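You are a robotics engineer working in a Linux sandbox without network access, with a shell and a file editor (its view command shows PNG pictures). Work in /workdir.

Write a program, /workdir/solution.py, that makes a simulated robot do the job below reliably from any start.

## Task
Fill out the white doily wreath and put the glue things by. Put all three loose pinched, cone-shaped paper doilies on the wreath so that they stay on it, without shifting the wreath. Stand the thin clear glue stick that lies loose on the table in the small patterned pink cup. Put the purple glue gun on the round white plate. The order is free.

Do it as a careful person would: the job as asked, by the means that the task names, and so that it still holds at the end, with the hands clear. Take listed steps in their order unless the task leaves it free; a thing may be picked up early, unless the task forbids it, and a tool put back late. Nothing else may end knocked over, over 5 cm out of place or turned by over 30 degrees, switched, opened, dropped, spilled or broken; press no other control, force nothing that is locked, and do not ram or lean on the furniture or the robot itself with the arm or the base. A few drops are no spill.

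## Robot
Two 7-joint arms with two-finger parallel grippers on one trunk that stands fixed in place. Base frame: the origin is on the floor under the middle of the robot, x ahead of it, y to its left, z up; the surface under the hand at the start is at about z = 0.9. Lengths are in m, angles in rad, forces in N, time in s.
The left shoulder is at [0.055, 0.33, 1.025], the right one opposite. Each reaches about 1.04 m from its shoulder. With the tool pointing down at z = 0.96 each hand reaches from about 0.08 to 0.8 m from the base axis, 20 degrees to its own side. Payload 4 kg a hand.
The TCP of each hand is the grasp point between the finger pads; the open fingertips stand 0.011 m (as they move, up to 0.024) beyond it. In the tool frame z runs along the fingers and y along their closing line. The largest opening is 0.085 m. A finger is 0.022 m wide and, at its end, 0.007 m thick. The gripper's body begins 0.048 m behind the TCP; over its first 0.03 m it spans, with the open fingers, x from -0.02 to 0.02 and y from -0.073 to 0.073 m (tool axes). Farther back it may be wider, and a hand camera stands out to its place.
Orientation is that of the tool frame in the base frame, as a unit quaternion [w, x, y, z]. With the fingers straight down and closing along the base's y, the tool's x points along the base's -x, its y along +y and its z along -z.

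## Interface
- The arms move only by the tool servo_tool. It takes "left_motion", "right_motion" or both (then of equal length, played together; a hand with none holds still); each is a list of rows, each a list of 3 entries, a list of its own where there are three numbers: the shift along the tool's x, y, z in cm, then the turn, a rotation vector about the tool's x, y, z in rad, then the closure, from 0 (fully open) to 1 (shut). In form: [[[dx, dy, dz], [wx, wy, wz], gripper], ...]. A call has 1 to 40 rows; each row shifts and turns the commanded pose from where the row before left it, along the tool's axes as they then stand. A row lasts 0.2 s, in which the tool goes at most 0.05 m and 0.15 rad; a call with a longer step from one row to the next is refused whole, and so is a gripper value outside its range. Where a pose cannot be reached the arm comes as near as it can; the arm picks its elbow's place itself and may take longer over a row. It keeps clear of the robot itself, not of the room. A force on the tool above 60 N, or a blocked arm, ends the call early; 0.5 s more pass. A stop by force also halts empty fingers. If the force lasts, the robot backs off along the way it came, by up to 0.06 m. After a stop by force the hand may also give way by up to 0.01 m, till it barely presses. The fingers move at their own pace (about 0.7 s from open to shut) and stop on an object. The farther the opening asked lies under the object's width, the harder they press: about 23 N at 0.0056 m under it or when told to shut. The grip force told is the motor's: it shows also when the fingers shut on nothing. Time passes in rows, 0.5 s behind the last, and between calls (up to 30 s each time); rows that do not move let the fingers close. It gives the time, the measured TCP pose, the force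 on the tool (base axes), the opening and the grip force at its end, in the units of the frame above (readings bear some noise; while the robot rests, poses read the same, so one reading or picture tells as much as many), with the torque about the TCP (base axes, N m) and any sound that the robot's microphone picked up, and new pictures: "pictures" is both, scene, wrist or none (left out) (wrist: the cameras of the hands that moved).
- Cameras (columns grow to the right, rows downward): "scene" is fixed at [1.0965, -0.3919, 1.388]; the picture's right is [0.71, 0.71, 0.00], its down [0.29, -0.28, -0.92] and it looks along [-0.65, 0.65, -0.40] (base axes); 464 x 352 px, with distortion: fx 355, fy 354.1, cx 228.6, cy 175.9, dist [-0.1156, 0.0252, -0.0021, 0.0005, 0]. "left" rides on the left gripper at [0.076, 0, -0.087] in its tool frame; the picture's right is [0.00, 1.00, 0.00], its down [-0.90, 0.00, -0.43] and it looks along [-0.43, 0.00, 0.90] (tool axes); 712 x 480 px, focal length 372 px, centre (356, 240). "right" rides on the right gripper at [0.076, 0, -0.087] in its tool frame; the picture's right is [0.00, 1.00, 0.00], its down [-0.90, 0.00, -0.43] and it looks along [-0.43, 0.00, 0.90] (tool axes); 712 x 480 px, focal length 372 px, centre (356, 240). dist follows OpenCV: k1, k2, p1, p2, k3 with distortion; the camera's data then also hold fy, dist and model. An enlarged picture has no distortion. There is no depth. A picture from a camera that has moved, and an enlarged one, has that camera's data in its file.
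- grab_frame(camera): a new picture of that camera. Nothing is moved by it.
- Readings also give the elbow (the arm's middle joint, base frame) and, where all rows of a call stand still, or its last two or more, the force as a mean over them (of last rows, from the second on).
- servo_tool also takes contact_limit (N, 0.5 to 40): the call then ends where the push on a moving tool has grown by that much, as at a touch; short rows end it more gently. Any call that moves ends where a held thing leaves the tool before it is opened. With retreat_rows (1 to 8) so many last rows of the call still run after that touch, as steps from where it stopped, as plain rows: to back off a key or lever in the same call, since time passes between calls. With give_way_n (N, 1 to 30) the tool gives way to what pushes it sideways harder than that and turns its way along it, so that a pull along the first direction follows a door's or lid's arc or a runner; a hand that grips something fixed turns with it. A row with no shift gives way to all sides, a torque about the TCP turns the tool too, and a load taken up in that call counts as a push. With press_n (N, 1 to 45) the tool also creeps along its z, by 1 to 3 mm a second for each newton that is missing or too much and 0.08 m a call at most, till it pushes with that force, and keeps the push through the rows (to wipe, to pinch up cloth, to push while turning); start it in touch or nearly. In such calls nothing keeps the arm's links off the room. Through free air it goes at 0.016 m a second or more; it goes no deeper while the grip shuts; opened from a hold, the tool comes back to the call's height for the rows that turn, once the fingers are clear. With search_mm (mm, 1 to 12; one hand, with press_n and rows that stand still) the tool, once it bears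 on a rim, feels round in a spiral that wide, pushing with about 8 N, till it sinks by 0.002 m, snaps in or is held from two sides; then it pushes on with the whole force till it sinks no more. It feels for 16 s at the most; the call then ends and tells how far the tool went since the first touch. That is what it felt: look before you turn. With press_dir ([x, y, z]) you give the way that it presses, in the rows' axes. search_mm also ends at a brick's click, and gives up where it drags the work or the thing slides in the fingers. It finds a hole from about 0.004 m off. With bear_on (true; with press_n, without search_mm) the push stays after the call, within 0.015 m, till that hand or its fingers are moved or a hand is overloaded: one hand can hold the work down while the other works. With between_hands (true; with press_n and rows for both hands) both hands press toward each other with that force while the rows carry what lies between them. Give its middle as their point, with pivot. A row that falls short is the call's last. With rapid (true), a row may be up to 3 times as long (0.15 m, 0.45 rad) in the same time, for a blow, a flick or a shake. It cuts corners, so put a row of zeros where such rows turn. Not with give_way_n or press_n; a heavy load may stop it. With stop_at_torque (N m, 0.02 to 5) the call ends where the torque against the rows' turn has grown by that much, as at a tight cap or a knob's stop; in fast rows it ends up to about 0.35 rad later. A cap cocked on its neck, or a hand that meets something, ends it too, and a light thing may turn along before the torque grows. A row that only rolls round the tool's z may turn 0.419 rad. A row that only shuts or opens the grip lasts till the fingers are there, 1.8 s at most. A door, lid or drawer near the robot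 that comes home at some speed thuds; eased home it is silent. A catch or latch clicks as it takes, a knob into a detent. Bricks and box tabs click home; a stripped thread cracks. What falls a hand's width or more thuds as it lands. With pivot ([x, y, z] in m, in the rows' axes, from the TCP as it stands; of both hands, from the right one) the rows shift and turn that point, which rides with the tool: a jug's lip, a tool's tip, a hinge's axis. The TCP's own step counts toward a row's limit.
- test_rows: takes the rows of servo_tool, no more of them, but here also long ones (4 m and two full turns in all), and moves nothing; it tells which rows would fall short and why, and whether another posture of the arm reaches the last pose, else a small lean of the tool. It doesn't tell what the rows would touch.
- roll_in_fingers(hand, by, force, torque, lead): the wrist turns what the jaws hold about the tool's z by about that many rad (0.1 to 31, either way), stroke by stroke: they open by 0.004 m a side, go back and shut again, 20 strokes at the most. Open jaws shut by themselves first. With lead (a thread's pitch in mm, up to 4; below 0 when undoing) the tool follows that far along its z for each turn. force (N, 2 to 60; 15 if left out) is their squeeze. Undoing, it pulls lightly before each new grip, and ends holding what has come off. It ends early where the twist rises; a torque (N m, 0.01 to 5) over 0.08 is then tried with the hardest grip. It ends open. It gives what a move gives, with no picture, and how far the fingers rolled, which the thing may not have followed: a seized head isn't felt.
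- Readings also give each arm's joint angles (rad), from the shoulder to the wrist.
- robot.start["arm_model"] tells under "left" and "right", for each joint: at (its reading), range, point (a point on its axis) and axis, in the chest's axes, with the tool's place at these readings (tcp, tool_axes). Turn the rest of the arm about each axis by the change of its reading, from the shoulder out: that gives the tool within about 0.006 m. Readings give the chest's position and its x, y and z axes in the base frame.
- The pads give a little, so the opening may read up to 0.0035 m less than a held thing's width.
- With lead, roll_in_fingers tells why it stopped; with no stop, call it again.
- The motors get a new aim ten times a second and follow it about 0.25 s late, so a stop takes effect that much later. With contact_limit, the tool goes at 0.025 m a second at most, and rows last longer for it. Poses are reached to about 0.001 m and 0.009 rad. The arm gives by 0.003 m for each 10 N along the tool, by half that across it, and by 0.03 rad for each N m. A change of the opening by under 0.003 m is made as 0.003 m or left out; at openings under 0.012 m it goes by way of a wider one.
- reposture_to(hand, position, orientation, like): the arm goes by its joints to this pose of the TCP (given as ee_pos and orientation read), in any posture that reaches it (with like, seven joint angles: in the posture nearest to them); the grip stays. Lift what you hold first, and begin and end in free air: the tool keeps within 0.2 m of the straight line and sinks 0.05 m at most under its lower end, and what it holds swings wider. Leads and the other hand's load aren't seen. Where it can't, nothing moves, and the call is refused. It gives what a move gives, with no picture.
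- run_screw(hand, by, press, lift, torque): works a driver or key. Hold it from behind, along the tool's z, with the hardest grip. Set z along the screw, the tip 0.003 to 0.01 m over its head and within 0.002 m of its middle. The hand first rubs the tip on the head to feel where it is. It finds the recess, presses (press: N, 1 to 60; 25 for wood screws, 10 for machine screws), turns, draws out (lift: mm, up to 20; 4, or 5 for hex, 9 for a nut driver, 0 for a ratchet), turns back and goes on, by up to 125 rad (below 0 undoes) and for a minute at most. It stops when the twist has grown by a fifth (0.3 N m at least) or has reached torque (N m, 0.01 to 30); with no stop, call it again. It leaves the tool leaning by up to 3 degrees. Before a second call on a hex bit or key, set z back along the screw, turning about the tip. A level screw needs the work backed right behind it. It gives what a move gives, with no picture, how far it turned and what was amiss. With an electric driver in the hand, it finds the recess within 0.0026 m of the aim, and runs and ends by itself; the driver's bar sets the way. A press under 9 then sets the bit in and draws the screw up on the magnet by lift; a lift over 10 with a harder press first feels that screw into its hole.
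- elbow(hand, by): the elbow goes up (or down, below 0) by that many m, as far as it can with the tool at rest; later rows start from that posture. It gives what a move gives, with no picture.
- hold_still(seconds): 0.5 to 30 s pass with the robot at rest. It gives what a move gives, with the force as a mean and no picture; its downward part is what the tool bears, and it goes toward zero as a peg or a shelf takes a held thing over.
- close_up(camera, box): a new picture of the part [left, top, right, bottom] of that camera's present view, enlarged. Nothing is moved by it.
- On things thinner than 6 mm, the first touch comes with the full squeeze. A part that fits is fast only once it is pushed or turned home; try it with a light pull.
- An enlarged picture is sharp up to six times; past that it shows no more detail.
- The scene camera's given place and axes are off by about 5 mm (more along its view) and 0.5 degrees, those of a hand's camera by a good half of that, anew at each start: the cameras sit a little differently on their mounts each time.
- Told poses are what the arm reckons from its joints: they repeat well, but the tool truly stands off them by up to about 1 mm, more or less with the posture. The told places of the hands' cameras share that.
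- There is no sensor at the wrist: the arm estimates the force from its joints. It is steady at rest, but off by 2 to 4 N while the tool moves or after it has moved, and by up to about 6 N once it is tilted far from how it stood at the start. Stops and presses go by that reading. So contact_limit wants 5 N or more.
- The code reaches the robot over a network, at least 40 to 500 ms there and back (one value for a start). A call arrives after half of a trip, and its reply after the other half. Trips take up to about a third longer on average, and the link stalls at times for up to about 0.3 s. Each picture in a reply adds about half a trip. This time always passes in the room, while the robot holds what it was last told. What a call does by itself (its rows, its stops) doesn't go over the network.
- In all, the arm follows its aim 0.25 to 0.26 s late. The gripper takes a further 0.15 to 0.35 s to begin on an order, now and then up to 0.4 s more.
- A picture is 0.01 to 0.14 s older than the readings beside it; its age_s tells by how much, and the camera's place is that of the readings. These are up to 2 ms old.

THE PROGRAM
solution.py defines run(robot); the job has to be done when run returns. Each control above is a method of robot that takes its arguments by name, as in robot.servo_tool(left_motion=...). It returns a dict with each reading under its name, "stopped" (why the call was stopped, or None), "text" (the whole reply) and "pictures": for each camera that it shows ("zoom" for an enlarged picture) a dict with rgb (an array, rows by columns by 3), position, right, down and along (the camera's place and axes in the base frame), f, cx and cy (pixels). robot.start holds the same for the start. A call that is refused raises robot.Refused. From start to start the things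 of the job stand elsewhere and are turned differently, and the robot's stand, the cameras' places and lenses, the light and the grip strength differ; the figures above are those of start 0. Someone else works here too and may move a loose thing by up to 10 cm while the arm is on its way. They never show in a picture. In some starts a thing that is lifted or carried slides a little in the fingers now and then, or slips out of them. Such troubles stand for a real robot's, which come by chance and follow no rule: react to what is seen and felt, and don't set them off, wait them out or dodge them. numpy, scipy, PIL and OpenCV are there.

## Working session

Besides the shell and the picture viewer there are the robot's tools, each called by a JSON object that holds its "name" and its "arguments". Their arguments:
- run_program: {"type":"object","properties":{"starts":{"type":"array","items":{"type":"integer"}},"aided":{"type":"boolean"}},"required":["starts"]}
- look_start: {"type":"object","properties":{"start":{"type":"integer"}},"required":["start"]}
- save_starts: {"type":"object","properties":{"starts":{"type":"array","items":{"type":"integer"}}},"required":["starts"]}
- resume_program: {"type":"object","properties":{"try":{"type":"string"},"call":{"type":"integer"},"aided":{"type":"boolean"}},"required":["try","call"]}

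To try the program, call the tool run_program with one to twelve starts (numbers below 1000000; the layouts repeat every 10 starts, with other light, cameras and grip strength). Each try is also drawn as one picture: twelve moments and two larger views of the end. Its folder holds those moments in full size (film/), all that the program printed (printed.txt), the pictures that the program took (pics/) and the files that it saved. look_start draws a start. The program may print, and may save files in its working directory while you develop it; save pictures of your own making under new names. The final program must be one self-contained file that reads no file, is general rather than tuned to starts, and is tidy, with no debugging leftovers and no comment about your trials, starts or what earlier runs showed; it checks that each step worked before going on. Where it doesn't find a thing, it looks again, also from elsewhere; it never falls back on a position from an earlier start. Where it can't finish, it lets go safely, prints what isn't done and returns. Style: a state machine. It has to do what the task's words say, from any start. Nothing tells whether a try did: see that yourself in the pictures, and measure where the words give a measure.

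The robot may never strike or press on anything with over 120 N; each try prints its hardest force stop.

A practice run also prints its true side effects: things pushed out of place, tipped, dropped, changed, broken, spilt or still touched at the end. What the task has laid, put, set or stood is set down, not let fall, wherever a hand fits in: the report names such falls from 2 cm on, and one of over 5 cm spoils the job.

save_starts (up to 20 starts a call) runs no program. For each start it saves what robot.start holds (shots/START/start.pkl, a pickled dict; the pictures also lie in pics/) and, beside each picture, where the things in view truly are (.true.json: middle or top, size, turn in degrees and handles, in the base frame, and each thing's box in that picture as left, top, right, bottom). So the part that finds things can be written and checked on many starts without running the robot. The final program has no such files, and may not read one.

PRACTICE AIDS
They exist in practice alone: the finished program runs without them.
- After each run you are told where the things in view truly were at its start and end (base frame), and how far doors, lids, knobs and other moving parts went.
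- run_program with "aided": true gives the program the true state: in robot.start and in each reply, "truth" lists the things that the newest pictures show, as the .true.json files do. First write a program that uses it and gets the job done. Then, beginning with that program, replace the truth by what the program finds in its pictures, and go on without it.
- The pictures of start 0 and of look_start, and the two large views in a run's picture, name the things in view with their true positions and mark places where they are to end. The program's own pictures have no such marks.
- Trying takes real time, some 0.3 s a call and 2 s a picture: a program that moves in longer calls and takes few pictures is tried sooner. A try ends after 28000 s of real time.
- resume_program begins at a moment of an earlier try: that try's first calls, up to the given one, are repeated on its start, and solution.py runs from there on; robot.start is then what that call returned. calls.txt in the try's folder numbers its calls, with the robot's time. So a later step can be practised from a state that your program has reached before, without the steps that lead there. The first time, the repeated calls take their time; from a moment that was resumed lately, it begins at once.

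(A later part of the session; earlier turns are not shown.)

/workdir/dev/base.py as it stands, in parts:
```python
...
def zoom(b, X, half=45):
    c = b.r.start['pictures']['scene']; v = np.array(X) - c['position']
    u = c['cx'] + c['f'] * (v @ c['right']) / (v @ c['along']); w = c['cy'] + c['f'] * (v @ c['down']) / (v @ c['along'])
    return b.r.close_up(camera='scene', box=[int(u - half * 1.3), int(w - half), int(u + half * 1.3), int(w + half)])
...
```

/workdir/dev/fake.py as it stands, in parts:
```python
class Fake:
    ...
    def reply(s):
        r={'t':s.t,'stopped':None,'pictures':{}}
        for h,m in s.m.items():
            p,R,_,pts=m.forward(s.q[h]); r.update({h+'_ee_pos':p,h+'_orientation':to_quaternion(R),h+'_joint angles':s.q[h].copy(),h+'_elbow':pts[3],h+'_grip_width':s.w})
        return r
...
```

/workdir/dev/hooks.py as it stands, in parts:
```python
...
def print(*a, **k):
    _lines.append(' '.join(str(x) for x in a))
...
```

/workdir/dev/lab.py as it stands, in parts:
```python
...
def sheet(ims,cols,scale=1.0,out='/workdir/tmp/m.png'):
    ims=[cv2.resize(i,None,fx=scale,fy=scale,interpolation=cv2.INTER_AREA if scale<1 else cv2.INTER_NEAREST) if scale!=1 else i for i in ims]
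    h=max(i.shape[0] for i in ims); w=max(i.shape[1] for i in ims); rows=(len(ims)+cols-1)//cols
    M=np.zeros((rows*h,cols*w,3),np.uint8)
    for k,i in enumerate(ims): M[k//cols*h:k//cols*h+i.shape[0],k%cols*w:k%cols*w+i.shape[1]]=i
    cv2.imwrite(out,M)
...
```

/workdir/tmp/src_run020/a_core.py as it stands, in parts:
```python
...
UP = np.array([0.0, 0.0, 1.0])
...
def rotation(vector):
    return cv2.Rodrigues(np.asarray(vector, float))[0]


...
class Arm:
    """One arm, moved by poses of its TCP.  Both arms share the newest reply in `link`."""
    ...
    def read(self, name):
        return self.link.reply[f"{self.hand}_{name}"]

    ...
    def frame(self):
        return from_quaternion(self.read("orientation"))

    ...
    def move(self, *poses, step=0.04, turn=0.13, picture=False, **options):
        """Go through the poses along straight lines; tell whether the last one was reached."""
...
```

{"name": "resume_program", "arguments": {"try": "029_start78", "call": 105, "aided": true}}

```text
start 78: the program ran to its end; ended at 377 s after 18 calls; force stops 0; side effects: none; picture: runs/030_start78/film.png
truly, at the start (base frame, m): pinched doily middle [0.633, 0.048, 0.919], its own corners [[0.605, 0.024, 0.962], [0.608, 0.092, 0.921], [0.619, 0.102, 0.906], [0.598, 0.022, 0.954]], 33% lying open; doily wreath middle [0.643, 0.341, 0.958], turned 0.0 degrees; pinched doily middle [0.6, -0.055, 0.922], its own corners [[0.566, -0.006, 0.932], [0.584, -0.1, 0.942], [0.584, -0.108, 0.929], [0.57, -0.009, 0.942]], 24% lying open; pinched doily middle [0.758, 0.048, 0.917], its own corners [[0.787, 0.021, 0.951], [0.717, 0.015, 0.906], [0.706, 0.026, 0.913], [0.799, 0.02, 0.942]], 32% lying open; glue stick middle [0.244, 0.126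, 0.903], turned 100.0 degrees; candle cup top [0.258, 0.009, 0.904], turned 60.0 degrees; hot glue gun middle [0.278, 0.328, 0.92], turned -40.0 degrees; side plate middle [0.43, 0.06, 0.91], turned 0.0 degrees; glue stick in the gun middle [0.275, 0.33, 0.969], slid to 0.0 (shut 0.0, open 0.036); small cup middle [0.258, 0.009, 0.935], turned 60.0 degrees; bare foam ring middle [0.35, -0.24, 0.913], turned 0.0 degrees
truly, at the end (base frame, m): pinched doily middle [0.56, 0.295, 1.0], its own corners [[0.542, 0.34, 1.005], [0.606, 0.316, 1.006], [0.618, 0.295, 1.01], [0.547, 0.342, 0.984]], 31% lying open; doily wreath middle [0.643, 0.341, 0.958], turned 0.0 degrees; pinched doily middle [0.6, -0.055, 0.922], its own corners [[0.566, -0.006, 0.932], [0.584, -0.1, 0.942], [0.584, -0.108, 0.929], [0.57, -0.009, 0.942]], 24% lying open; pinched doily middle [0.758, 0.048, 0.917], its own corners [[0.787, 0.021, 0.951], [0.717, 0.015, 0.906], [0.706, 0.026, 0.913], [0.799, 0.02, 0.942]], 32% lying open; glue stick middle [0.258, 0.001, 0.955], turned -69.0 degrees; candle cup top [0.258, 0.009, 0.904], turned 60.0 degrees; hot glue gun middle [0.278, 0.328, 0.92], turned -40.0 degrees; side plate middle [0.43, 0.06, 0.91], turned 0.0 degrees; spare ribbon middle [0.405, -0.43, 0.9], its own corners [[0.584, -0.454, 0.9], [0.585, -0.416, 0.9], [0.226, -0.406, 0.9], [0.225, -0.444, 0.9]], 100% lying open; glue drip tile middle [0.385, -0.53, 0.903], turned 0.0 degrees; coral ribbon spool middle [0.255, -0.535, 0.913], turned 30.0 degrees; bare foam ring middle [0.35, -0.24, 0.913], turned 0.0 degrees; wooden craft stick middle [0.54, -0.5, 0.901], turned -2.0 degrees; wooden craft stick middle [0.54, -0.527, 0.901], turned 0.0 degrees; jar of pearl beads middle [0.46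, -0.65, 0.935], turned 0.0 degrees; wooden craft stick middle [0.54, -0.554, 0.901], turned 2.0 degrees
truly, parts that move: glue stick in the gun slides from 0 (shut) to 36 (open) mm: 0 at the start, 0 to 0 on the way, 0 at the end
[0.673, 0.319, 1.096] [[0.633, 0.3, 1.116], [0.642, 0.345, 1.064], [0.66, 0.361, 1.055], [0.634, 0.287, 1.099]] 1.154
[0.56, 0.295, 1.0] [[0.542, 0.34, 1.005], [0.606, 0.316, 1.006], [0.618, 0.295, 1.01], [0.547, 0.342, 0.984]] 1.052
[0.56, 0.295, 1.0] [[0.542, 0.34, 1.005], [0.606, 0.316, 1.006], [0.618, 0.295, 1.01], [0.547, 0.342, 0.984]] 1.052
[0.56, 0.295, 1.0] [[0.542, 0.34, 1.005], [0.606, 0.316, 1.006], [0.618, 0.295, 1.01], [0.547, 0.342, 0.984]] 1.052
[0.56, 0.295, 1.0] [[0.542, 0.34, 1.005], [0.606, 0.316, 1.006], [0.618, 0.295, 1.01], [0.547, 0.342, 0.984]] 1.052
[0.56, 0.295, 1.0] [[0.542, 0.34, 1.005], [0.606, 0.316, 1.006], [0.618, 0.295, 1.01], [0.547, 0.342, 0.984]] 1.052
[0.56, 0.295, 1.0] [[0.542, 0.34, 1.005], [0.606, 0.316, 1.006], [0.618, 0.295, 1.01], [0.547, 0.342, 0.984]] 1.052
[0.56, 0.295, 1.0] [[0.542, 0.34, 1.005], [0.606, 0.316, 1.006], [0.618, 0.295, 1.01], [0.547, 0.342, 0.984]] 1.052
```

```bash
cd /workdir && cp tmp/solution_run020.py solution.py; cat runs/030*/printed.txt; ls runs/030*/pics
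```

```text
[0.673, 0.319, 1.096] [[0.633, 0.3, 1.116], [0.642, 0.345, 1.064], [0.66, 0.361, 1.055], [0.634, 0.287, 1.099]] 1.154
[0.56, 0.295, 1.0] [[0.542, 0.34, 1.005], [0.606, 0.316, 1.006], [0.618, 0.295, 1.01], [0.547, 0.342, 0.984]] 1.052
[0.56, 0.295, 1.0] [[0.542, 0.34, 1.005], [0.606, 0.316, 1.006], [0.618, 0.295, 1.01], [0.547, 0.342, 0.984]] 1.052
[0.56, 0.295, 1.0] [[0.542, 0.34, 1.005], [0.606, 0.316, 1.006], [0.618, 0.295, 1.01], [0.547, 0.342, 0.984]] 1.052
[0.56, 0.295, 1.0] [[0.542, 0.34, 1.005], [0.606, 0.316, 1.006], [0.618, 0.295, 1.01], [0.547, 0.342, 0.984]] 1.052
[0.56, 0.295, 1.0] [[0.542, 0.34, 1.005], [0.606, 0.316, 1.006], [0.618, 0.295, 1.01], [0.547, 0.342, 0.984]] 1.052
[0.56, 0.295, 1.0] [[0.542, 0.34, 1.005], [0.606, 0.316, 1.006], [0.618, 0.295, 1.01], [0.547, 0.342, 0.984]] 1.052
[0.56, 0.295, 1.0] [[0.542, 0.34, 1.005], [0.606, 0.316, 1.006], [0.618, 0.295, 1.01], [0.547, 0.342, 0.984]] 1.052
140_scene.json
140_scene.png
141_zoom.json
141_zoom.png
143_scene.json
143_scene.png
144_zoom.json
144_zoom.png
146_scene.json
146_scene.png
148_scene.json
148_scene.png
150_scene.json
150_scene.png
152_scene.json
152_scene.png
154_scene.json
154_scene.png
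156_scene.json
156_scene.png
```

```bash
cd /workdir && cat src/a_core.py > solution.py && cat >> solution.py <<'EOF'


def run(robot):
    link = SimpleNamespace(robot=robot, reply=robot.start)
    arm = Arm(link, "left")
    arm.closure = 1.0
    p, R = arm.pose
    def show(t):
        r = robot.grab_frame(camera="scene")
        d = max((t for t in r["truth"] if t["name"] == "pinched doily"), key=lambda t: t["centre"][2])
        print(t, np.round(arm.position - p, 3), arm.read("contact_force"), arm.read("moment"), (arm.stopped or "")[:12], arm.width, np.round(np.array(d["centre"]) - arm.position, 3), np.round(np.array(d["own_corners"]) - arm.position, 3).ravel())
    show("start")
    for name, d in (("-y", [0, -1, 0]), ("+y", [0, 1, 0]), ("-x", [-1, 0, 0]), ("+x", [1, 0, 0]), ("down", [0, 0, -1]), ("up", [0, 0, 0.8])):
        arm.move((p + 0.035 * np.array(d), R), step=0.004, contact_limit=7); show(name)
        arm.move((p, R), step=0.004, contact_limit=7); show("  back")
EOF
```

```text
(no output)
```

{"name": "resume_program", "arguments": {"try": "021_start78", "call": 70, "aided": true}}

```text
start 78: the program ran to its end; ended at 232 s after 25 calls; force stops 0; side effects: cone is still touched; picture: runs/031_start78/film.png
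truly, at the start (base frame, m): pinched doily middle [0.633, 0.048, 0.919], its own corners [[0.605, 0.024, 0.962], [0.608, 0.092, 0.921], [0.619, 0.102, 0.906], [0.598, 0.022, 0.954]], 33% lying open; doily wreath middle [0.643, 0.341, 0.958], turned 0.0 degrees; pinched doily middle [0.6, -0.055, 0.922], its own corners [[0.566, -0.006, 0.932], [0.584, -0.1, 0.942], [0.584, -0.108, 0.929], [0.57, -0.009, 0.942]], 24% lying open; pinched doily middle [0.758, 0.048, 0.917], its own corners [[0.787, 0.021, 0.951], [0.717, 0.015, 0.906], [0.706, 0.026, 0.913], [0.799, 0.02, 0.942]], 32% lying open; glue stick middle [0.244, 0.126, 0.903], turned 100.0 degrees; candle cup top [0.258, 0.009, 0.904], turned 60.0 degrees; hot glue gun middle [0.278, 0.328, 0.92], turned -40.0 degrees; side plate middle [0.43, 0.06, 0.91], turned 0.0 degrees; glue stick in the gun middle [0.275, 0.33, 0.969], slid to 0.0 (shut 0.0, open 0.036); small cup middle [0.258, 0.009, 0.935], turned 60.0 degrees; bare foam ring middle [0.35, -0.24, 0.913], turned 0.0 degrees
truly, at the end (base frame, m): pinched doily middle [0.631, 0.425, 1.09], its own corners [[0.603, 0.404, 1.136], [0.603, 0.467, 1.08], [0.616, 0.473, 1.057], [0.592, 0.404, 1.122]], 29% lying open; doily wreath middle [0.643, 0.341, 0.958], turned 0.0 degrees; pinched doily middle [0.6, -0.055, 0.922], its own corners [[0.566, -0.006, 0.932], [0.584, -0.1, 0.942], [0.584, -0.108, 0.929], [0.57, -0.009, 0.942]], 24% lying open; pinched doily middle [0.758, 0.048, 0.917], its own corners [[0.787, 0.021, 0.951], [0.717, 0.015, 0.906], [0.706, 0.026, 0.913], [0.799, 0.02, 0.942]], 32% lying open; glue stick middle [0.258, 0.001, 0.955], turned -69.0 degrees; candle cup top [0.258, 0.009, 0.904], turned 60.0 degrees; hot glue gun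 middle [0.278, 0.328, 0.92], turned -40.0 degrees; side plate middle [0.43, 0.06, 0.91], turned 0.0 degrees; spare ribbon middle [0.405, -0.43, 0.9], its own corners [[0.584, -0.454, 0.9], [0.585, -0.416, 0.9], [0.226, -0.406, 0.9], [0.225, -0.444, 0.9]], 100% lying open; glue drip tile middle [0.385, -0.53, 0.903], turned 0.0 degrees; coral ribbon spool middle [0.255, -0.535, 0.913], turned 30.0 degrees; bare foam ring middle [0.35, -0.24, 0.913], turned 0.0 degrees; wooden craft stick middle [0.54, -0.5, 0.901], turned -2.0 degrees; wooden craft stick middle [0.54, -0.527, 0.901], turned 0.0 degrees; jar of pearl beads middle [0.46, -0.65, 0.935], turned 0.0 degrees; wooden craft stick middle [0.54, -0.554, 0.901], turned 2.0 degrees
truly, parts that move: glue stick in the gun slides from 0 (shut) to 36 (open) mm: 0 at the start, 0 to 0 on the way, 0 at the end
start [0. 0. 0.] [-2.2, -4.2, 5.2] [0.51, 0.44, 0.03] stopped in r 0.0043 [-0.028 -0.014 -0.048] [-0.045 -0.041  0.    -0.067  0.019 -0.052 -0.059  0.029 -0.076 -0.057
 -0.044 -0.013]
-y [ 0. -0.  0.] [-1.2, -1.2, 4.2] [0.53, 0.44, 0.03] stopped in r 0.0035 [-0.028 -0.014 -0.049] [-0.045 -0.041  0.    -0.067  0.018 -0.053 -0.059  0.029 -0.076 -0.056
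 -0.044 -0.014]
  back [0. 0. 0.] [-2.0, -0.5, 4.5] [0.42, 0.37, 0.06]  0.0041 [-0.028 -0.014 -0.048] [-0.045 -0.041  0.    -0.067  0.018 -0.052 -0.058  0.029 -0.076 -0.056
 -0.044 -0.014]
+y [ 0.001  0.035 -0.003] [-1.7, 0.2, 0.1] [-0.1, -0.3, 0.13]  0.0012 [-0.021 -0.011 -0.051] [-0.051 -0.032 -0.005 -0.05   0.03  -0.063 -0.036  0.036 -0.085 -0.061
 -0.032 -0.02 ]
  back [-0.    -0.001 -0.   ] [-0.1, 1.0, 1.1] [-0.05, -0.03, 0.01]  0.0012 [-0.023 -0.009 -0.05 ] [-0.051 -0.03  -0.004 -0.051  0.033 -0.06  -0.038  0.04  -0.082 -0.062
 -0.029 -0.018]
-x [-0.035  0.001 -0.   ] [0.2, 0.1, 0.7] [-0.02, -0.07, 0.12]  0.0012 [-0.022 -0.011 -0.051] [-0.051 -0.031 -0.004 -0.05   0.031 -0.061 -0.037  0.037 -0.083 -0.061
 -0.031 -0.019]
  back [-0.001  0.001 -0.   ] [-0.9, -0.5, 0.1] [0.03, -0.16, 0.2]  0.0012 [-0.022 -0.011 -0.051] [-0.051 -0.031 -0.005 -0.05   0.031 -0.061 -0.037  0.037 -0.083 -0.061
 -0.031 -0.019]
+x [ 0.035 -0.001  0.   ] [-1.2, 0.6, 0.5] [0.0, -0.42, 0.07]  0.0012 [-0.022 -0.01  -0.051] [-0.051 -0.031 -0.004 -0.051  0.031 -0.061 -0.038  0.038 -0.084 -0.061
 -0.031 -0.018]
  back [0. 0. 0.] [-0.7, 0.4, 0.0] [-0.11, -0.09, 0.1]  0.0012 [-0.022 -0.01  -0.051] [-0.05  -0.031 -0.005 -0.051  0.032 -0.061 -0.038  0.038 -0.083 -0.061
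 -0.031 -0.019]
down [-0.    -0.    -0.035] [0.0, -0.3, 1.0] [0.0, -0.06, 0.04]  0.0012 [-0.022 -0.01  -0.05 ] [-0.05  -0.032 -0.004 -0.051  0.031 -0.06  -0.038  0.037 -0.082 -0.062
 -0.031 -0.018]
  back [ 0.     0.001 -0.   ] [0.3, 0.3, -0.2] [-0.06, -0.03, -0.01]  0.0012 [-0.022 -0.01  -0.05 ] [-0.051 -0.031 -0.004 -0.051  0.031 -0.061 -0.038  0.037 -0.083 -0.061
 -0.031 -0.018]
up [-0.    -0.001  0.028] [0.6, -0.5, -1.4] [-0.13, -0.04, 0.09]  0.0012 [-0.022 -0.01  -0.051] [-0.051 -0.031 -0.005 -0.051  0.032 -0.061 -0.038  0.038 -0.083 -0.061
 -0.031 -0.019]
  back [-0.     0.001 -0.   ] [-1.1, -0.7, 1.2] [0.06, -0.25, 0.15]  0.0012 [-0.022 -0.009 -0.05 ] [-0.051 -0.03  -0.004 -0.051  0.033 -0.06  -0.038  0.039 -0.082 -0.062
 -0.03  -0.018]
```

```bash
cd /workdir && cat runs/031*/printed.txt; cat src/a_core.py > solution.py && cat >> solution.py <<'EOF'


def run(robot):
    link = SimpleNamespace(robot=robot, reply=robot.start)
    arm = Arm(link, "left")
    arm.closure = 1.0
    p, R = arm.pose
    R1 = rotation(np.radians(20) * UP) @ R
    arm.move((np.array([0.62, 0.1, 1.14]), R1), step=0.018)
    rng = np.random.default_rng(2)
    for k in range(160):
        x, z = rng.uniform(0.5, 0.6), rng.uniform(1.10, 1.14)
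        a, b = (0.12, -0.05) if k % 2 == 0 else (-0.05, 0.12)
        ok = arm.move((np.array([x, a, z]), R1), (np.array([x, b, z]), R1), step=0.017)
        if not ok or arm.stopped:
            print(k, "%.3f %.3f" % (x, z), "at", np.round(arm.position, 3), np.round(arm.frame[:, 2], 2), arm.read("contact_force"), (arm.stopped or "")[:50], arm.width)
            break
    print("passes", k + 1)
EOF
```

```text
start [0. 0. 0.] [-2.2, -4.2, 5.2] [0.51, 0.44, 0.03] stopped in r 0.0043 [-0.028 -0.014 -0.048] [-0.045 -0.041  0.    -0.067  0.019 -0.052 -0.059  0.029 -0.076 -0.057
 -0.044 -0.013]
-y [ 0. -0.  0.] [-1.2, -1.2, 4.2] [0.53, 0.44, 0.03] stopped in r 0.0035 [-0.028 -0.014 -0.049] [-0.045 -0.041  0.    -0.067  0.018 -0.053 -0.059  0.029 -0.076 -0.056
 -0.044 -0.014]
  back [0. 0. 0.] [-2.0, -0.5, 4.5] [0.42, 0.37, 0.06]  0.0041 [-0.028 -0.014 -0.048] [-0.045 -0.041  0.    -0.067  0.018 -0.052 -0.058  0.029 -0.076 -0.056
 -0.044 -0.014]
+y [ 0.001  0.035 -0.003] [-1.7, 0.2, 0.1] [-0.1, -0.3, 0.13]  0.0012 [-0.021 -0.011 -0.051] [-0.051 -0.032 -0.005 -0.05   0.03  -0.063 -0.036  0.036 -0.085 -0.061
 -0.032 -0.02 ]
  back [-0.    -0.001 -0.   ] [-0.1, 1.0, 1.1] [-0.05, -0.03, 0.01]  0.0012 [-0.023 -0.009 -0.05 ] [-0.051 -0.03  -0.004 -0.051  0.033 -0.06  -0.038  0.04  -0.082 -0.062
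 -0.029 -0.018]
-x [-0.035  0.001 -0.   ] [0.2, 0.1, 0.7] [-0.02, -0.07, 0.12]  0.0012 [-0.022 -0.011 -0.051] [-0.051 -0.031 -0.004 -0.05   0.031 -0.061 -0.037  0.037 -0.083 -0.061
 -0.031 -0.019]
  back [-0.001  0.001 -0.   ] [-0.9, -0.5, 0.1] [0.03, -0.16, 0.2]  0.0012 [-0.022 -0.011 -0.051] [-0.051 -0.031 -0.005 -0.05   0.031 -0.061 -0.037  0.037 -0.083 -0.061
 -0.031 -0.019]
+x [ 0.035 -0.001  0.   ] [-1.2, 0.6, 0.5] [0.0, -0.42, 0.07]  0.0012 [-0.022 -0.01  -0.051] [-0.051 -0.031 -0.004 -0.051  0.031 -0.061 -0.038  0.038 -0.084 -0.061
 -0.031 -0.018]
  back [0. 0. 0.] [-0.7, 0.4, 0.0] [-0.11, -0.09, 0.1]  0.0012 [-0.022 -0.01  -0.051] [-0.05  -0.031 -0.005 -0.051  0.032 -0.061 -0.038  0.038 -0.083 -0.061
 -0.031 -0.019]
down [-0.    -0.    -0.035] [0.0, -0.3, 1.0] [0.0, -0.06, 0.04]  0.0012 [-0.022 -0.01  -0.05 ] [-0.05  -0.032 -0.004 -0.051  0.031 -0.06  -0.038  0.037 -0.082 -0.062
 -0.031 -0.018]
  back [ 0.     0.001 -0.   ] [0.3, 0.3, -0.2] [-0.06, -0.03, -0.01]  0.0012 [-0.022 -0.01  -0.05 ] [-0.051 -0.031 -0.004 -0.051  0.031 -0.061 -0.038  0.037 -0.083 -0.061
 -0.031 -0.018]
up [-0.    -0.001  0.028] [0.6, -0.5, -1.4] [-0.13, -0.04, 0.09]  0.0012 [-0.022 -0.01  -0.051] [-0.051 -0.031 -0.005 -0.051  0.032 -0.061 -0.038  0.038 -0.083 -0.061
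 -0.031 -0.019]
  back [-0.     0.001 -0.   ] [-1.1, -0.7, 1.2] [0.06, -0.25, 0.15]  0.0012 [-0.022 -0.009 -0.05 ] [-0.051 -0.03  -0.004 -0.051  0.033 -0.06  -0.038  0.039 -0.082 -0.062
 -0.03  -0.018]
```

{"name": "resume_program", "arguments": {"try": "021_start78", "call": 69}}

```text
start 78: the program ran to its end; ended at 200 s after 3 calls; force stops 0; side effects: cone is still touched; picture: runs/032_start78/film.png
truly, at the start (base frame, m): pinched doily middle [0.633, 0.048, 0.919], its own corners [[0.605, 0.024, 0.962], [0.608, 0.092, 0.921], [0.619, 0.102, 0.906], [0.598, 0.022, 0.954]], 33% lying open; doily wreath middle [0.643, 0.341, 0.958], turned 0.0 degrees; pinched doily middle [0.6, -0.055, 0.922], its own corners [[0.566, -0.006, 0.932], [0.584, -0.1, 0.942], [0.584, -0.108, 0.929], [0.57, -0.009, 0.942]], 24% lying open; pinched doily middle [0.758, 0.048, 0.917], its own corners [[0.787, 0.021, 0.951], [0.717, 0.015, 0.906], [0.706, 0.026, 0.913], [0.799, 0.02, 0.942]], 32% lying open; glue stick middle [0.244, 0.126, 0.903], turned 100.0 degrees; candle cup top [0.258, 0.009, 0.904], turned 60.0 degrees; hot glue gun middle [0.278, 0.328, 0.92], turned -40.0 degrees; side plate middle [0.43, 0.06, 0.91], turned 0.0 degrees; glue stick in the gun middle [0.275, 0.33, 0.969], slid to 0.0 (shut 0.0, open 0.036); small cup middle [0.258, 0.009, 0.935], turned 60.0 degrees; bare foam ring middle [0.35, -0.24, 0.913], turned 0.0 degrees
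truly, at the end (base frame, m): pinched doily middle [0.567, -0.012, 1.05], its own corners [[0.552, -0.037, 1.1], [0.525, 0.018, 1.044], [0.533, 0.027, 1.02], [0.54, -0.04, 1.088]], 28% lying open; doily wreath middle [0.643, 0.341, 0.958], turned 0.0 degrees; pinched doily middle [0.6, -0.055, 0.922], its own corners [[0.566, -0.006, 0.932], [0.584, -0.1, 0.942], [0.584, -0.108, 0.929], [0.57, -0.009, 0.942]], 24% lying open; pinched doily middle [0.758, 0.048, 0.917], its own corners [[0.787, 0.021, 0.951], [0.717, 0.015, 0.906], [0.706, 0.026, 0.913], [0.799, 0.02, 0.942]], 32% lying open; glue stick middle [0.258, 0.001, 0.955], turned -69.0 degrees; candle cup top [0.258, 0.009, 0.904], turned 60.0 degrees; side plate middle [0.43, 0.06, 0.91], turned 0.0 degrees; spare ribbon middle [0.405, -0.43, 0.9], its own corners [[0.584, -0.454, 0.9], [0.585, -0.416, 0.9], [0.226, -0.406, 0.9], [0.225, -0.444, 0.9]], 100% lying open; glue drip tile middle [0.385, -0.53, 0.903], turned 0.0 degrees; coral ribbon spool middle [0.255, -0.535, 0.913], turned 30.0 degrees; bare foam ring middle [0.35, -0.24, 0.913], turned 0.0 degrees; small cup middle [0.258, 0.009, 0.935], turned 60.0 degrees; wooden craft stick middle [0.54, -0.5, 0.901], turned -2.0 degrees; wooden craft stick middle [0.54, -0.527, 0.901], turned 0.0 degrees; jar of pearl beads middle [0.46, -0.65, 0.935], turned 0.0 degrees; wooden craft stick middle [0.54, -0.554, 0.901], turned 2.0 degrees
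truly, parts that move: glue stick in the gun slides from 0 (shut) to 36 (open) mm: 0 at the start, 0 to 0 on the way, 0 at the end
1 0.581 1.104 at [ 0.58  -0.006  1.106] [ 0.17 -0.33 -0.93] [3.0, -3.7, 2.1] stopped in row 13 (left hand): the arm was blocked 0.0017
passes 2
```

```bash
cd /workdir && cp tmp/solution_run020.py solution.py
```

```text
(no output)
```

```bash
cd /workdir && cat > solution.py <<'EOF'
def run(robot):
    for k in range(8):
        r = robot.grab_frame(camera="scene")
        t = max((t for t in r["truth"] if t["name"] == "pinched doily"), key=lambda t: t["centre"][2])
        print(t["centre"], t["own_corners"], t["top_z"], t["lies_open"])
        if k in (0, 7): robot.close_up(camera="scene", box=[290, 110, 390, 190])
        robot.hold_still(seconds=0.5 if k < 4 else 10)
EOF
```

```text
(no output)
```

{"name": "resume_program", "arguments": {"try": "021_start76", "call": 75, "aided": true}}

```text
start 76: the program ran to its end; ended at 273 s after 18 calls; force stops 0; side effects: none; picture: runs/033_start76/film.png
truly, at the start (base frame, m): pinched doily middle [0.633, 0.048, 0.919], its own corners [[0.605, 0.024, 0.962], [0.608, 0.092, 0.921], [0.619, 0.102, 0.906], [0.598, 0.022, 0.954]], 33% lying open; doily wreath middle [0.643, 0.341, 0.958], turned 0.0 degrees; pinched doily middle [0.6, -0.055, 0.922], its own corners [[0.566, -0.006, 0.932], [0.584, -0.1, 0.942], [0.584, -0.108, 0.929], [0.57, -0.009, 0.942]], 24% lying open; pinched doily middle [0.758, 0.048, 0.917], its own corners [[0.787, 0.021, 0.951], [0.717, 0.015, 0.906], [0.706, 0.026, 0.913], [0.799, 0.02, 0.942]], 32% lying open; glue stick middle [0.244, 0.126, 0.903], turned 100.0 degrees; candle cup top [0.245, -0.056, 0.904],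 turned 140.0 degrees; hot glue gun middle [0.278, 0.328, 0.92], turned -40.0 degrees; side plate middle [0.43, 0.06, 0.91], turned 0.0 degrees; glue stick in the gun middle [0.275, 0.33, 0.969], slid to 0.0 (shut 0.0, open 0.036); small cup middle [0.245, -0.056, 0.935], turned 140.0 degrees; bare foam ring middle [0.35, -0.24, 0.913], turned 0.0 degrees
truly, at the end (base frame, m): pinched doily middle [0.635, 0.436, 1.057], its own corners [[0.602, 0.473, 1.086], [0.664, 0.469, 1.03], [0.677, 0.452, 1.017], [0.599, 0.474, 1.07]], 25% lying open; doily wreath middle [0.643, 0.341, 0.958], turned 0.0 degrees; pinched doily middle [0.6, -0.055, 0.922], its own corners [[0.566, -0.006, 0.932], [0.584, -0.1, 0.942], [0.584, -0.108, 0.929], [0.57, -0.009, 0.942]], 24% lying open; pinched doily middle [0.758, 0.048, 0.917], its own corners [[0.787, 0.021, 0.951], [0.717, 0.015, 0.906], [0.706, 0.026, 0.913], [0.799, 0.02, 0.942]], 32% lying open; glue stick middle [0.244, -0.057, 0.955], turned -151.0 degrees; candle cup top [0.245, -0.056, 0.904], turned 140.0 degrees; hot glue gun middle [0.278, 0.328, 0.92], turned -40.0 degrees; side plate middle [0.43, 0.06, 0.91], turned 0.0 degrees; glue stick in the gun middle [0.275, 0.33, 0.969], slid to 0.0 (shut 0.0, open 0.036); spare ribbon middle [0.405, -0.43, 0.9], its own corners [[0.584, -0.454, 0.9], [0.585, -0.416, 0.9], [0.226, -0.406, 0.9], [0.225, -0.444, 0.9]], 100% lying open; glue drip tile middle [0.385, -0.53, 0.903], turned 0.0 degrees; coral ribbon spool middle [0.255, -0.535, 0.913], turned 30.0 degrees; bare foam ring middle [0.35, -0.24, 0.913], turned 0.0 degrees; wooden craft stick middle [0.54, -0.5, 0.901], turned -2.0 degrees; wooden craft stick middle [0.54, -0.527, 0.901], turned 0.0 degrees; jar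 of pearl beads middle [0.46, -0.65, 0.935], turned 0.0 degrees
truly, parts that move: glue stick in the gun slides from 0 (shut) to 36 (open) mm: 0 at the start, 0 to 0 on the way, 0 at the end
[0.639, 0.445, 1.066] [[0.59, 0.443, 1.097], [0.63, 0.489, 1.04], [0.651, 0.488, 1.027], [0.586, 0.441, 1.081]] 1.132 0.27
[0.64, 0.443, 1.064] [[0.59, 0.451, 1.093], [0.641, 0.487, 1.038], [0.662, 0.482, 1.025], [0.587, 0.45, 1.077]] 1.129 0.27
[0.639, 0.441, 1.062] [[0.591, 0.456, 1.09], [0.647, 0.484, 1.036], [0.667, 0.476, 1.024], [0.588, 0.455, 1.074]] 1.127 0.26
[0.638, 0.439, 1.06] [[0.593, 0.461, 1.089], [0.652, 0.481, 1.034], [0.671, 0.47, 1.022], [0.59, 0.461, 1.073]] 1.125 0.26
[0.637, 0.437, 1.058] [[0.596, 0.465, 1.087], [0.657, 0.477, 1.032], [0.674, 0.463, 1.019], [0.592, 0.466, 1.071]] 1.123 0.25
[0.635, 0.436, 1.057] [[0.602, 0.473, 1.086], [0.664, 0.469, 1.03], [0.677, 0.452, 1.017], [0.599, 0.474, 1.07]] 1.122 0.25
[0.635, 0.436, 1.057] [[0.602, 0.473, 1.086], [0.664, 0.469, 1.03], [0.677, 0.452, 1.017], [0.599, 0.474, 1.07]] 1.122 0.25
[0.635, 0.436, 1.057] [[0.602, 0.473, 1.086], [0.664, 0.469, 1.03], [0.677, 0.452, 1.017], [0.599, 0.474, 1.07]] 1.122 0.25
```

```bash
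cd /workdir && cp tmp/solution_run020.py solution.py; cat > tmp/b2.py <<'EOF'
exec(open('/workdir/dev/lab.py').read())
ims=[cv2.imread(f'/workdir/runs/021_start78/pics/{n:03d}_left.png') for n in (80,87,89,92)]
ims+=[cv2.imread(f) for f in sorted(glob.glob('/workdir/runs/033*/pics/*zoom.png'))]
ims=[cv2.resize(i,(712,480)) for i in ims]
sheet(ims,3,0.7)
EOF
rm -f tmp/m.png; python3 tmp/b2.py
```

```text
(no output)
```

View /workdir/tmp/m.png

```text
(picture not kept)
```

```bash
cd /workdir && cmp solution.py tmp/solution_run020.py && tail -2 runs/032*/calls.txt && sed -n 92,100p runs/029*/calls.txt && cat src/a_core.py > tmp/diag_ease.py && cat >> tmp/diag_ease.py <<'EOF'


def run(robot):
    link = SimpleNamespace(robot=robot, reply=robot.start)
    arm = Arm(link, "left")
    arm.closure = 1.0
    p, R = arm.pose
    print("stuck at", np.round(p, 3), arm.stopped, arm.width)
    goals = [p + [0, 0.04, -0.02], p + [0, -0.12, -0.01]] * 6
    for n, goal in enumerate(goals):
        t0 = link.reply["t"]
        for k in range(25):
            if arm.move((goal, R), step=0.022, contact_limit=8): break
            print("    stop", np.round(arm.position - p, 3), arm.read("contact_force"), arm.width, (arm.stopped or "")[28:70])
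            if arm.width < 0.0004: return
        print("goal", n, "calls", k + 1, "t %.0f" % (link.reply["t"] - t0), arm.width)
EOF
cp tmp/diag_ease.py solution.py
```

```text
71 196.2 s servo_tool
72 199.6 s servo_tool
92 285.8 s servo_tool
93 289.8 s servo_tool
94 293.8 s servo_tool
95 297.9 s servo_tool
96 300.3 s servo_tool
97 302.4 s servo_tool
98 305.2 s servo_tool
99 307.3 s servo_tool
100 310.2 s servo_tool
```

{"name": "resume_program", "arguments": {"try": "021_start76", "call": 70}}

```text
start 76: the program ran to its end; ended at 671 s after 300 calls; force stops 0; side effects: cone is still touched; picture: runs/034_start76/film.png
truly, at the start (base frame, m): pinched doily middle [0.633, 0.048, 0.919], its own corners [[0.605, 0.024, 0.962], [0.608, 0.092, 0.921], [0.619, 0.102, 0.906], [0.598, 0.022, 0.954]], 33% lying open; doily wreath middle [0.643, 0.341, 0.958], turned 0.0 degrees; pinched doily middle [0.6, -0.055, 0.922], its own corners [[0.566, -0.006, 0.932], [0.584, -0.1, 0.942], [0.584, -0.108, 0.929], [0.57, -0.009, 0.942]], 24% lying open; pinched doily middle [0.758, 0.048, 0.917], its own corners [[0.787, 0.021, 0.951], [0.717, 0.015, 0.906], [0.706, 0.026, 0.913], [0.799, 0.02, 0.942]], 32% lying open; glue stick middle [0.244, 0.126, 0.903], turned 100.0 degrees; candle cup top [0.245, -0.056, 0.904], turned 140.0 degrees; hot glue gun middle [0.278, 0.328, 0.92], turned -40.0 degrees; side plate middle [0.43, 0.06, 0.91], turned 0.0 degrees; glue stick in the gun middle [0.275, 0.33, 0.969], slid to 0.0 (shut 0.0, open 0.036); small cup middle [0.245, -0.056, 0.935], turned 140.0 degrees; bare foam ring middle [0.35, -0.24, 0.913], turned 0.0 degrees
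truly, at the end (base frame, m): pinched doily middle [0.615, 0.416, 1.077], its own corners [[0.583, 0.391, 1.119], [0.591, 0.461, 1.073], [0.605, 0.469, 1.052], [0.573, 0.395, 1.105]], 31% lying open; doily wreath middle [0.643, 0.341, 0.958], turned 0.0 degrees; pinched doily middle [0.6, -0.055, 0.922], its own corners [[0.566, -0.006, 0.932], [0.584, -0.1, 0.942], [0.584, -0.108, 0.929], [0.57, -0.009, 0.942]], 24% lying open; pinched doily middle [0.758, 0.048, 0.917], its own corners [[0.787, 0.021, 0.951], [0.717, 0.015, 0.906], [0.706, 0.026, 0.913], [0.799, 0.02, 0.942]], 32% lying open; glue stick middle [0.244, -0.057, 0.955], turned -151.0 degrees; candle cup top [0.245, -0.056, 0.904], turned 140.0 degrees; hot glue gun middle [0.278, 0.328, 0.92], turned -40.0 degrees; side plate middle [0.43, 0.06, 0.91], turned 0.0 degrees; spare ribbon middle [0.405, -0.43, 0.9], its own corners [[0.584, -0.454, 0.9], [0.585, -0.416, 0.9], [0.226, -0.406, 0.9], [0.225, -0.444, 0.9]], 100% lying open; glue drip tile middle [0.385, -0.53, 0.903], turned 0.0 degrees; coral ribbon spool middle [0.255, -0.535, 0.913], turned 30.0 degrees; bare foam ring middle [0.35, -0.24, 0.913], turned 0.0 degrees; wooden craft stick middle [0.54, -0.5, 0.901], turned -2.0 degrees; wooden craft stick middle [0.54, -0.527, 0.901], turned 0.0 degrees; jar of pearl beads middle [0.46, -0.65, 0.935], turned 0.0 degrees; wooden craft stick middle [0.54, -0.554, 0.901], turned 2.0 degrees
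truly, parts that move: glue stick in the gun slides from 0 (shut) to 36 (open) mm: 0 at the start, 0 to 0 on the way, 0 at the end
.1, -0.8, -0.1] 0.0017 : the force on the tool changed by as much
    stop [-0.003 -0.043 -0.012] [0.6, -0.9, -1.2] 0.0017 : the force on the tool changed by as much
    stop [-0.003 -0.043 -0.012] [-1.3, -0.6, -1.6] 0.0017 : the force on the tool changed by as much
    stop [-0.004 -0.044 -0.013] [-1.4, -0.6, -1.5] 0.0017 : the force on the tool changed by as much
    stop [-0.004 -0.044 -0.013] [-2.4, 0.0, -1.8] 0.0017 : the force on the tool changed by as much
    stop [-0.003 -0.044 -0.012] [-1.6, 0.9, 0.6] 0.0017 : the force on the tool changed by as much
    stop [-0.004 -0.045 -0.013] [-3.1, -0.2, -1.6] 0.0017 : the force on the tool changed by as much
    stop [-0.004 -0.044 -0.013] [-2.5, 0.4, -1.1] 0.0017 : the force on the tool changed by as much
    stop [-0.004 -0.045 -0.013] [-4.4, -0.7, -1.7] 0.0017 : the force on the tool changed by as much
    stop [-0.004 -0.045 -0.013] [-3.2, -0.7, -2.4] 0.0017 : the force on the tool changed by as much
    stop [-0.004 -0.044 -0.012] [-1.2, 0.7, -2.1] 0.0017 : the force on the tool changed by as much
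    stop [-0.005 -0.046 -0.015] [-2.8, 0.4, -1.7] 0.0017 : the force on the tool changed by as much
    stop [-0.004 -0.045 -0.013] [-1.5, 1.0, -2.8] 0.0011 : the force on the tool changed by as much
    stop [-0.004 -0.045 -0.013] [-4.2, 0.9, -2.8] 0.0017 : the force on the tool changed by as much
    stop [-0.004 -0.045 -0.014] [-4.1, 0.6, -2.4] 0.0017 : the force on the tool changed by as much
    stop [-0.004 -0.045 -0.013] [-3.9, 1.0, -3.2] 0.0017 : the force on the tool changed by as much
    stop [-0.004 -0.045 -0.014] [-2.2, 1.0, -2.4] 0.0017 : the force on the tool changed by as much
    stop [-0.004 -0.045 -0.013] [-0.6, 1.5, -3.6] 0.0017 : the force on the tool changed by as much
    stop [-0.004 -0.045 -0.013] [-3.7, 1.6, -1.4] 0.0017 : the force on the tool changed by as much
    stop [-0.004 -0.045 -0.013] [-3.2, 1.7, -1.6] 0.0017 : the force on the tool changed by as much
    stop [-0.004 -0.045 -0.013] [-4.6, 1.0, -2.5] 0.0017 : the force on the tool changed by as much
    stop [-0.004 -0.045 -0.013] [-1.5, 0.9, -2.4] 0.0017 : the force on the tool changed by as much
    stop [-0.004 -0.045 -0.013] [0.3, -0.3, -0.5] 0.0017 : the force on the tool changed by as much
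    stop [-0.004 -0.045 -0.013] [-2.5, -0.3, -2.0] 0.0017 : the force on the tool changed by as much
    stop [-0.004 -0.045 -0.013] [-1.6, 1.5, -1.2] 0.0017 : the force on the tool changed by as much
goal 11 calls 25 t 39 0.0017
```

{"name": "resume_program", "arguments": {"try": "032_start78", "call": 72}}

```text
start 78: the program ran to its end; ended at 584 s after 266 calls; force stops 0; side effects: cone is still touched; picture: runs/035_start78/film.png
truly, at the start (base frame, m): pinched doily middle [0.633, 0.048, 0.919], its own corners [[0.605, 0.024, 0.962], [0.608, 0.092, 0.921], [0.619, 0.102, 0.906], [0.598, 0.022, 0.954]], 33% lying open; doily wreath middle [0.643, 0.341, 0.958], turned 0.0 degrees; pinched doily middle [0.6, -0.055, 0.922], its own corners [[0.566, -0.006, 0.932], [0.584, -0.1, 0.942], [0.584, -0.108, 0.929], [0.57, -0.009, 0.942]], 24% lying open; pinched doily middle [0.758, 0.048, 0.917], its own corners [[0.787, 0.021, 0.951], [0.717, 0.015, 0.906], [0.706, 0.026, 0.913], [0.799, 0.02, 0.942]], 32% lying open; glue stick middle [0.244, 0.126, 0.903], turned 100.0 degrees; candle cup top [0.258, 0.009, 0.904], turned 60.0 degrees; hot glue gun middle [0.278, 0.328, 0.92], turned -40.0 degrees; side plate middle [0.43, 0.06, 0.91], turned 0.0 degrees; glue stick in the gun middle [0.275, 0.33, 0.969], slid to 0.0 (shut 0.0, open 0.036); small cup middle [0.258, 0.009, 0.935], turned 60.0 degrees; bare foam ring middle [0.35, -0.24, 0.913], turned 0.0 degrees
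truly, at the end (base frame, m): pinched doily middle [0.572, -0.129, 1.041], its own corners [[0.555, -0.152, 1.092], [0.53, -0.1, 1.031], [0.538, -0.092, 1.007], [0.544, -0.157, 1.079]], 27% lying open; doily wreath middle [0.643, 0.341, 0.958], turned 0.0 degrees; pinched doily middle [0.6, -0.055, 0.922], its own corners [[0.566, -0.006, 0.932], [0.584, -0.1, 0.942], [0.584, -0.108, 0.929], [0.57, -0.009, 0.942]], 24% lying open; pinched doily middle [0.758, 0.048, 0.917], its own corners [[0.787, 0.021, 0.951], [0.717, 0.015, 0.906], [0.706, 0.026, 0.913], [0.799, 0.02, 0.942]], 32% lying open; glue stick middle [0.258, 0.001, 0.955], turned -69.0 degrees; candle cup top [0.258, 0.009, 0.904], turned 60.0 degrees; hot glue gun middle [0.278, 0.328, 0.92], turned -40.0 degrees; side plate middle [0.43, 0.06, 0.91], turned 0.0 degrees; bare foam ring middle [0.35, -0.24, 0.913], turned 0.0 degrees; spare ribbon middle [0.405, -0.43, 0.9], its own corners [[0.584, -0.454, 0.9], [0.585, -0.416, 0.9], [0.226, -0.406, 0.9], [0.225, -0.444, 0.9]], 100% lying open; glue drip tile middle [0.385, -0.53, 0.903], turned 0.0 degrees; coral ribbon spool middle [0.255, -0.535, 0.913], turned 30.0 degrees; wooden craft stick middle [0.54, -0.5, 0.901], turned -2.0 degrees; wooden craft stick middle [0.54, -0.527, 0.901], turned 0.0 degrees; jar of pearl beads middle [0.46, -0.65, 0.935], turned 0.0 degrees; small cup middle [0.258, 0.009, 0.935], turned 60.0 degrees
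truly, parts that move: glue stick in the gun slides from 0 (shut) to 36 (open) mm: 0 at the start, 0 to 0 on the way, 0 at the end
.8, 1.3] 0.0017 : the force on the tool changed by as much
    stop [ 0.004 -0.085 -0.004] [1.0, -0.5, 0.6] 0.0017 : the force on the tool changed by as much
    stop [ 0.004 -0.085 -0.005] [0.6, -0.7, 0.8] 0.0017 : the force on the tool changed by as much
    stop [ 0.004 -0.085 -0.006] [0.7, 0.3, 1.5] 0.0017 : the force on the tool changed by as much
    stop [ 0.004 -0.085 -0.005] [0.1, -1.3, 2.7] 0.0017 : the force on the tool changed by as much
    stop [ 0.005 -0.084 -0.005] [0.7, -1.5, 2.0] 0.0017 : the force on the tool changed by as much
    stop [ 0.004 -0.085 -0.005] [1.0, -1.8, 0.4] 0.0017 : the force on the tool changed by as much
    stop [ 0.004 -0.084 -0.005] [-0.3, -3.0, -0.2] 0.0017 : the force on the tool changed by as much
    stop [ 0.004 -0.084 -0.005] [1.4, -0.8, 0.7] 0.0017 : the force on the tool changed by as much
    stop [ 0.004 -0.084 -0.005] [0.4, -1.8, 0.2] 0.0017 : the force on the tool changed by as much
    stop [ 0.004 -0.083 -0.005] [0.4, -0.2, 1.4] 0.0017 : the force on the tool changed by as much
    stop [ 0.005 -0.083 -0.005] [-0.5, -0.1, 0.6] 0.0017 : the force on the tool changed by as much
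    stop [ 0.005 -0.083 -0.005] [0.4, -0.1, 1.0] 0.0017 : the force on the tool changed by as much
    stop [ 0.005 -0.083 -0.005] [-0.6, -0.1, 0.5] 0.0017 : the force on the tool changed by as much
    stop [ 0.005 -0.083 -0.005] [0.9, -1.2, 1.0] 0.0017 : the force on the tool changed by as much
    stop [ 0.005 -0.083 -0.005] [-0.4, -0.5, 1.5] 0.0017 : the force on the tool changed by as much
    stop [ 0.004 -0.082 -0.005] [0.0, -1.0, 0.6] 0.0017 : the force on the tool changed by as much
goal 10 calls 25 t 35 0.0017
    stop [ 0.005 -0.083 -0.006] [1.2, -0.2, 0.9] 0.0017 : the force on the tool changed by as much
    stop [ 0.004 -0.085 -0.007] [-0.4, 0.9, -0.7] 0.0017 : the force on the tool changed by as much
    stop [ 0.003 -0.085 -0.007] [-0.9, 0.4, 0.6] 0.0017 : the force on the tool changed by as much
    stop [ 0.003 -0.087 -0.008] [-2.2, 2.5, 0.4] 0.0017 : the force on the tool changed by as much
    stop [ 0.002 -0.09  -0.008] [-2.3, 1.5, -0.1] 0.0017 : the force on the tool changed by as much
    stop [ 0.    -0.097 -0.011] [-0.5, -0.6, 0.4] 0.0017 : the force on the tool changed by as much
    stop [-0.002 -0.102 -0.013] [-0.9, -0.5, 0.0] 0.0017 : the force on the tool changed by as much
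    stop [-0.002 -0.11  -0.016] [-1.5, 0.3, 0.9] 0.0017 : the force on the tool changed by as much
goal 11 calls 9 t 14 0.0017
```

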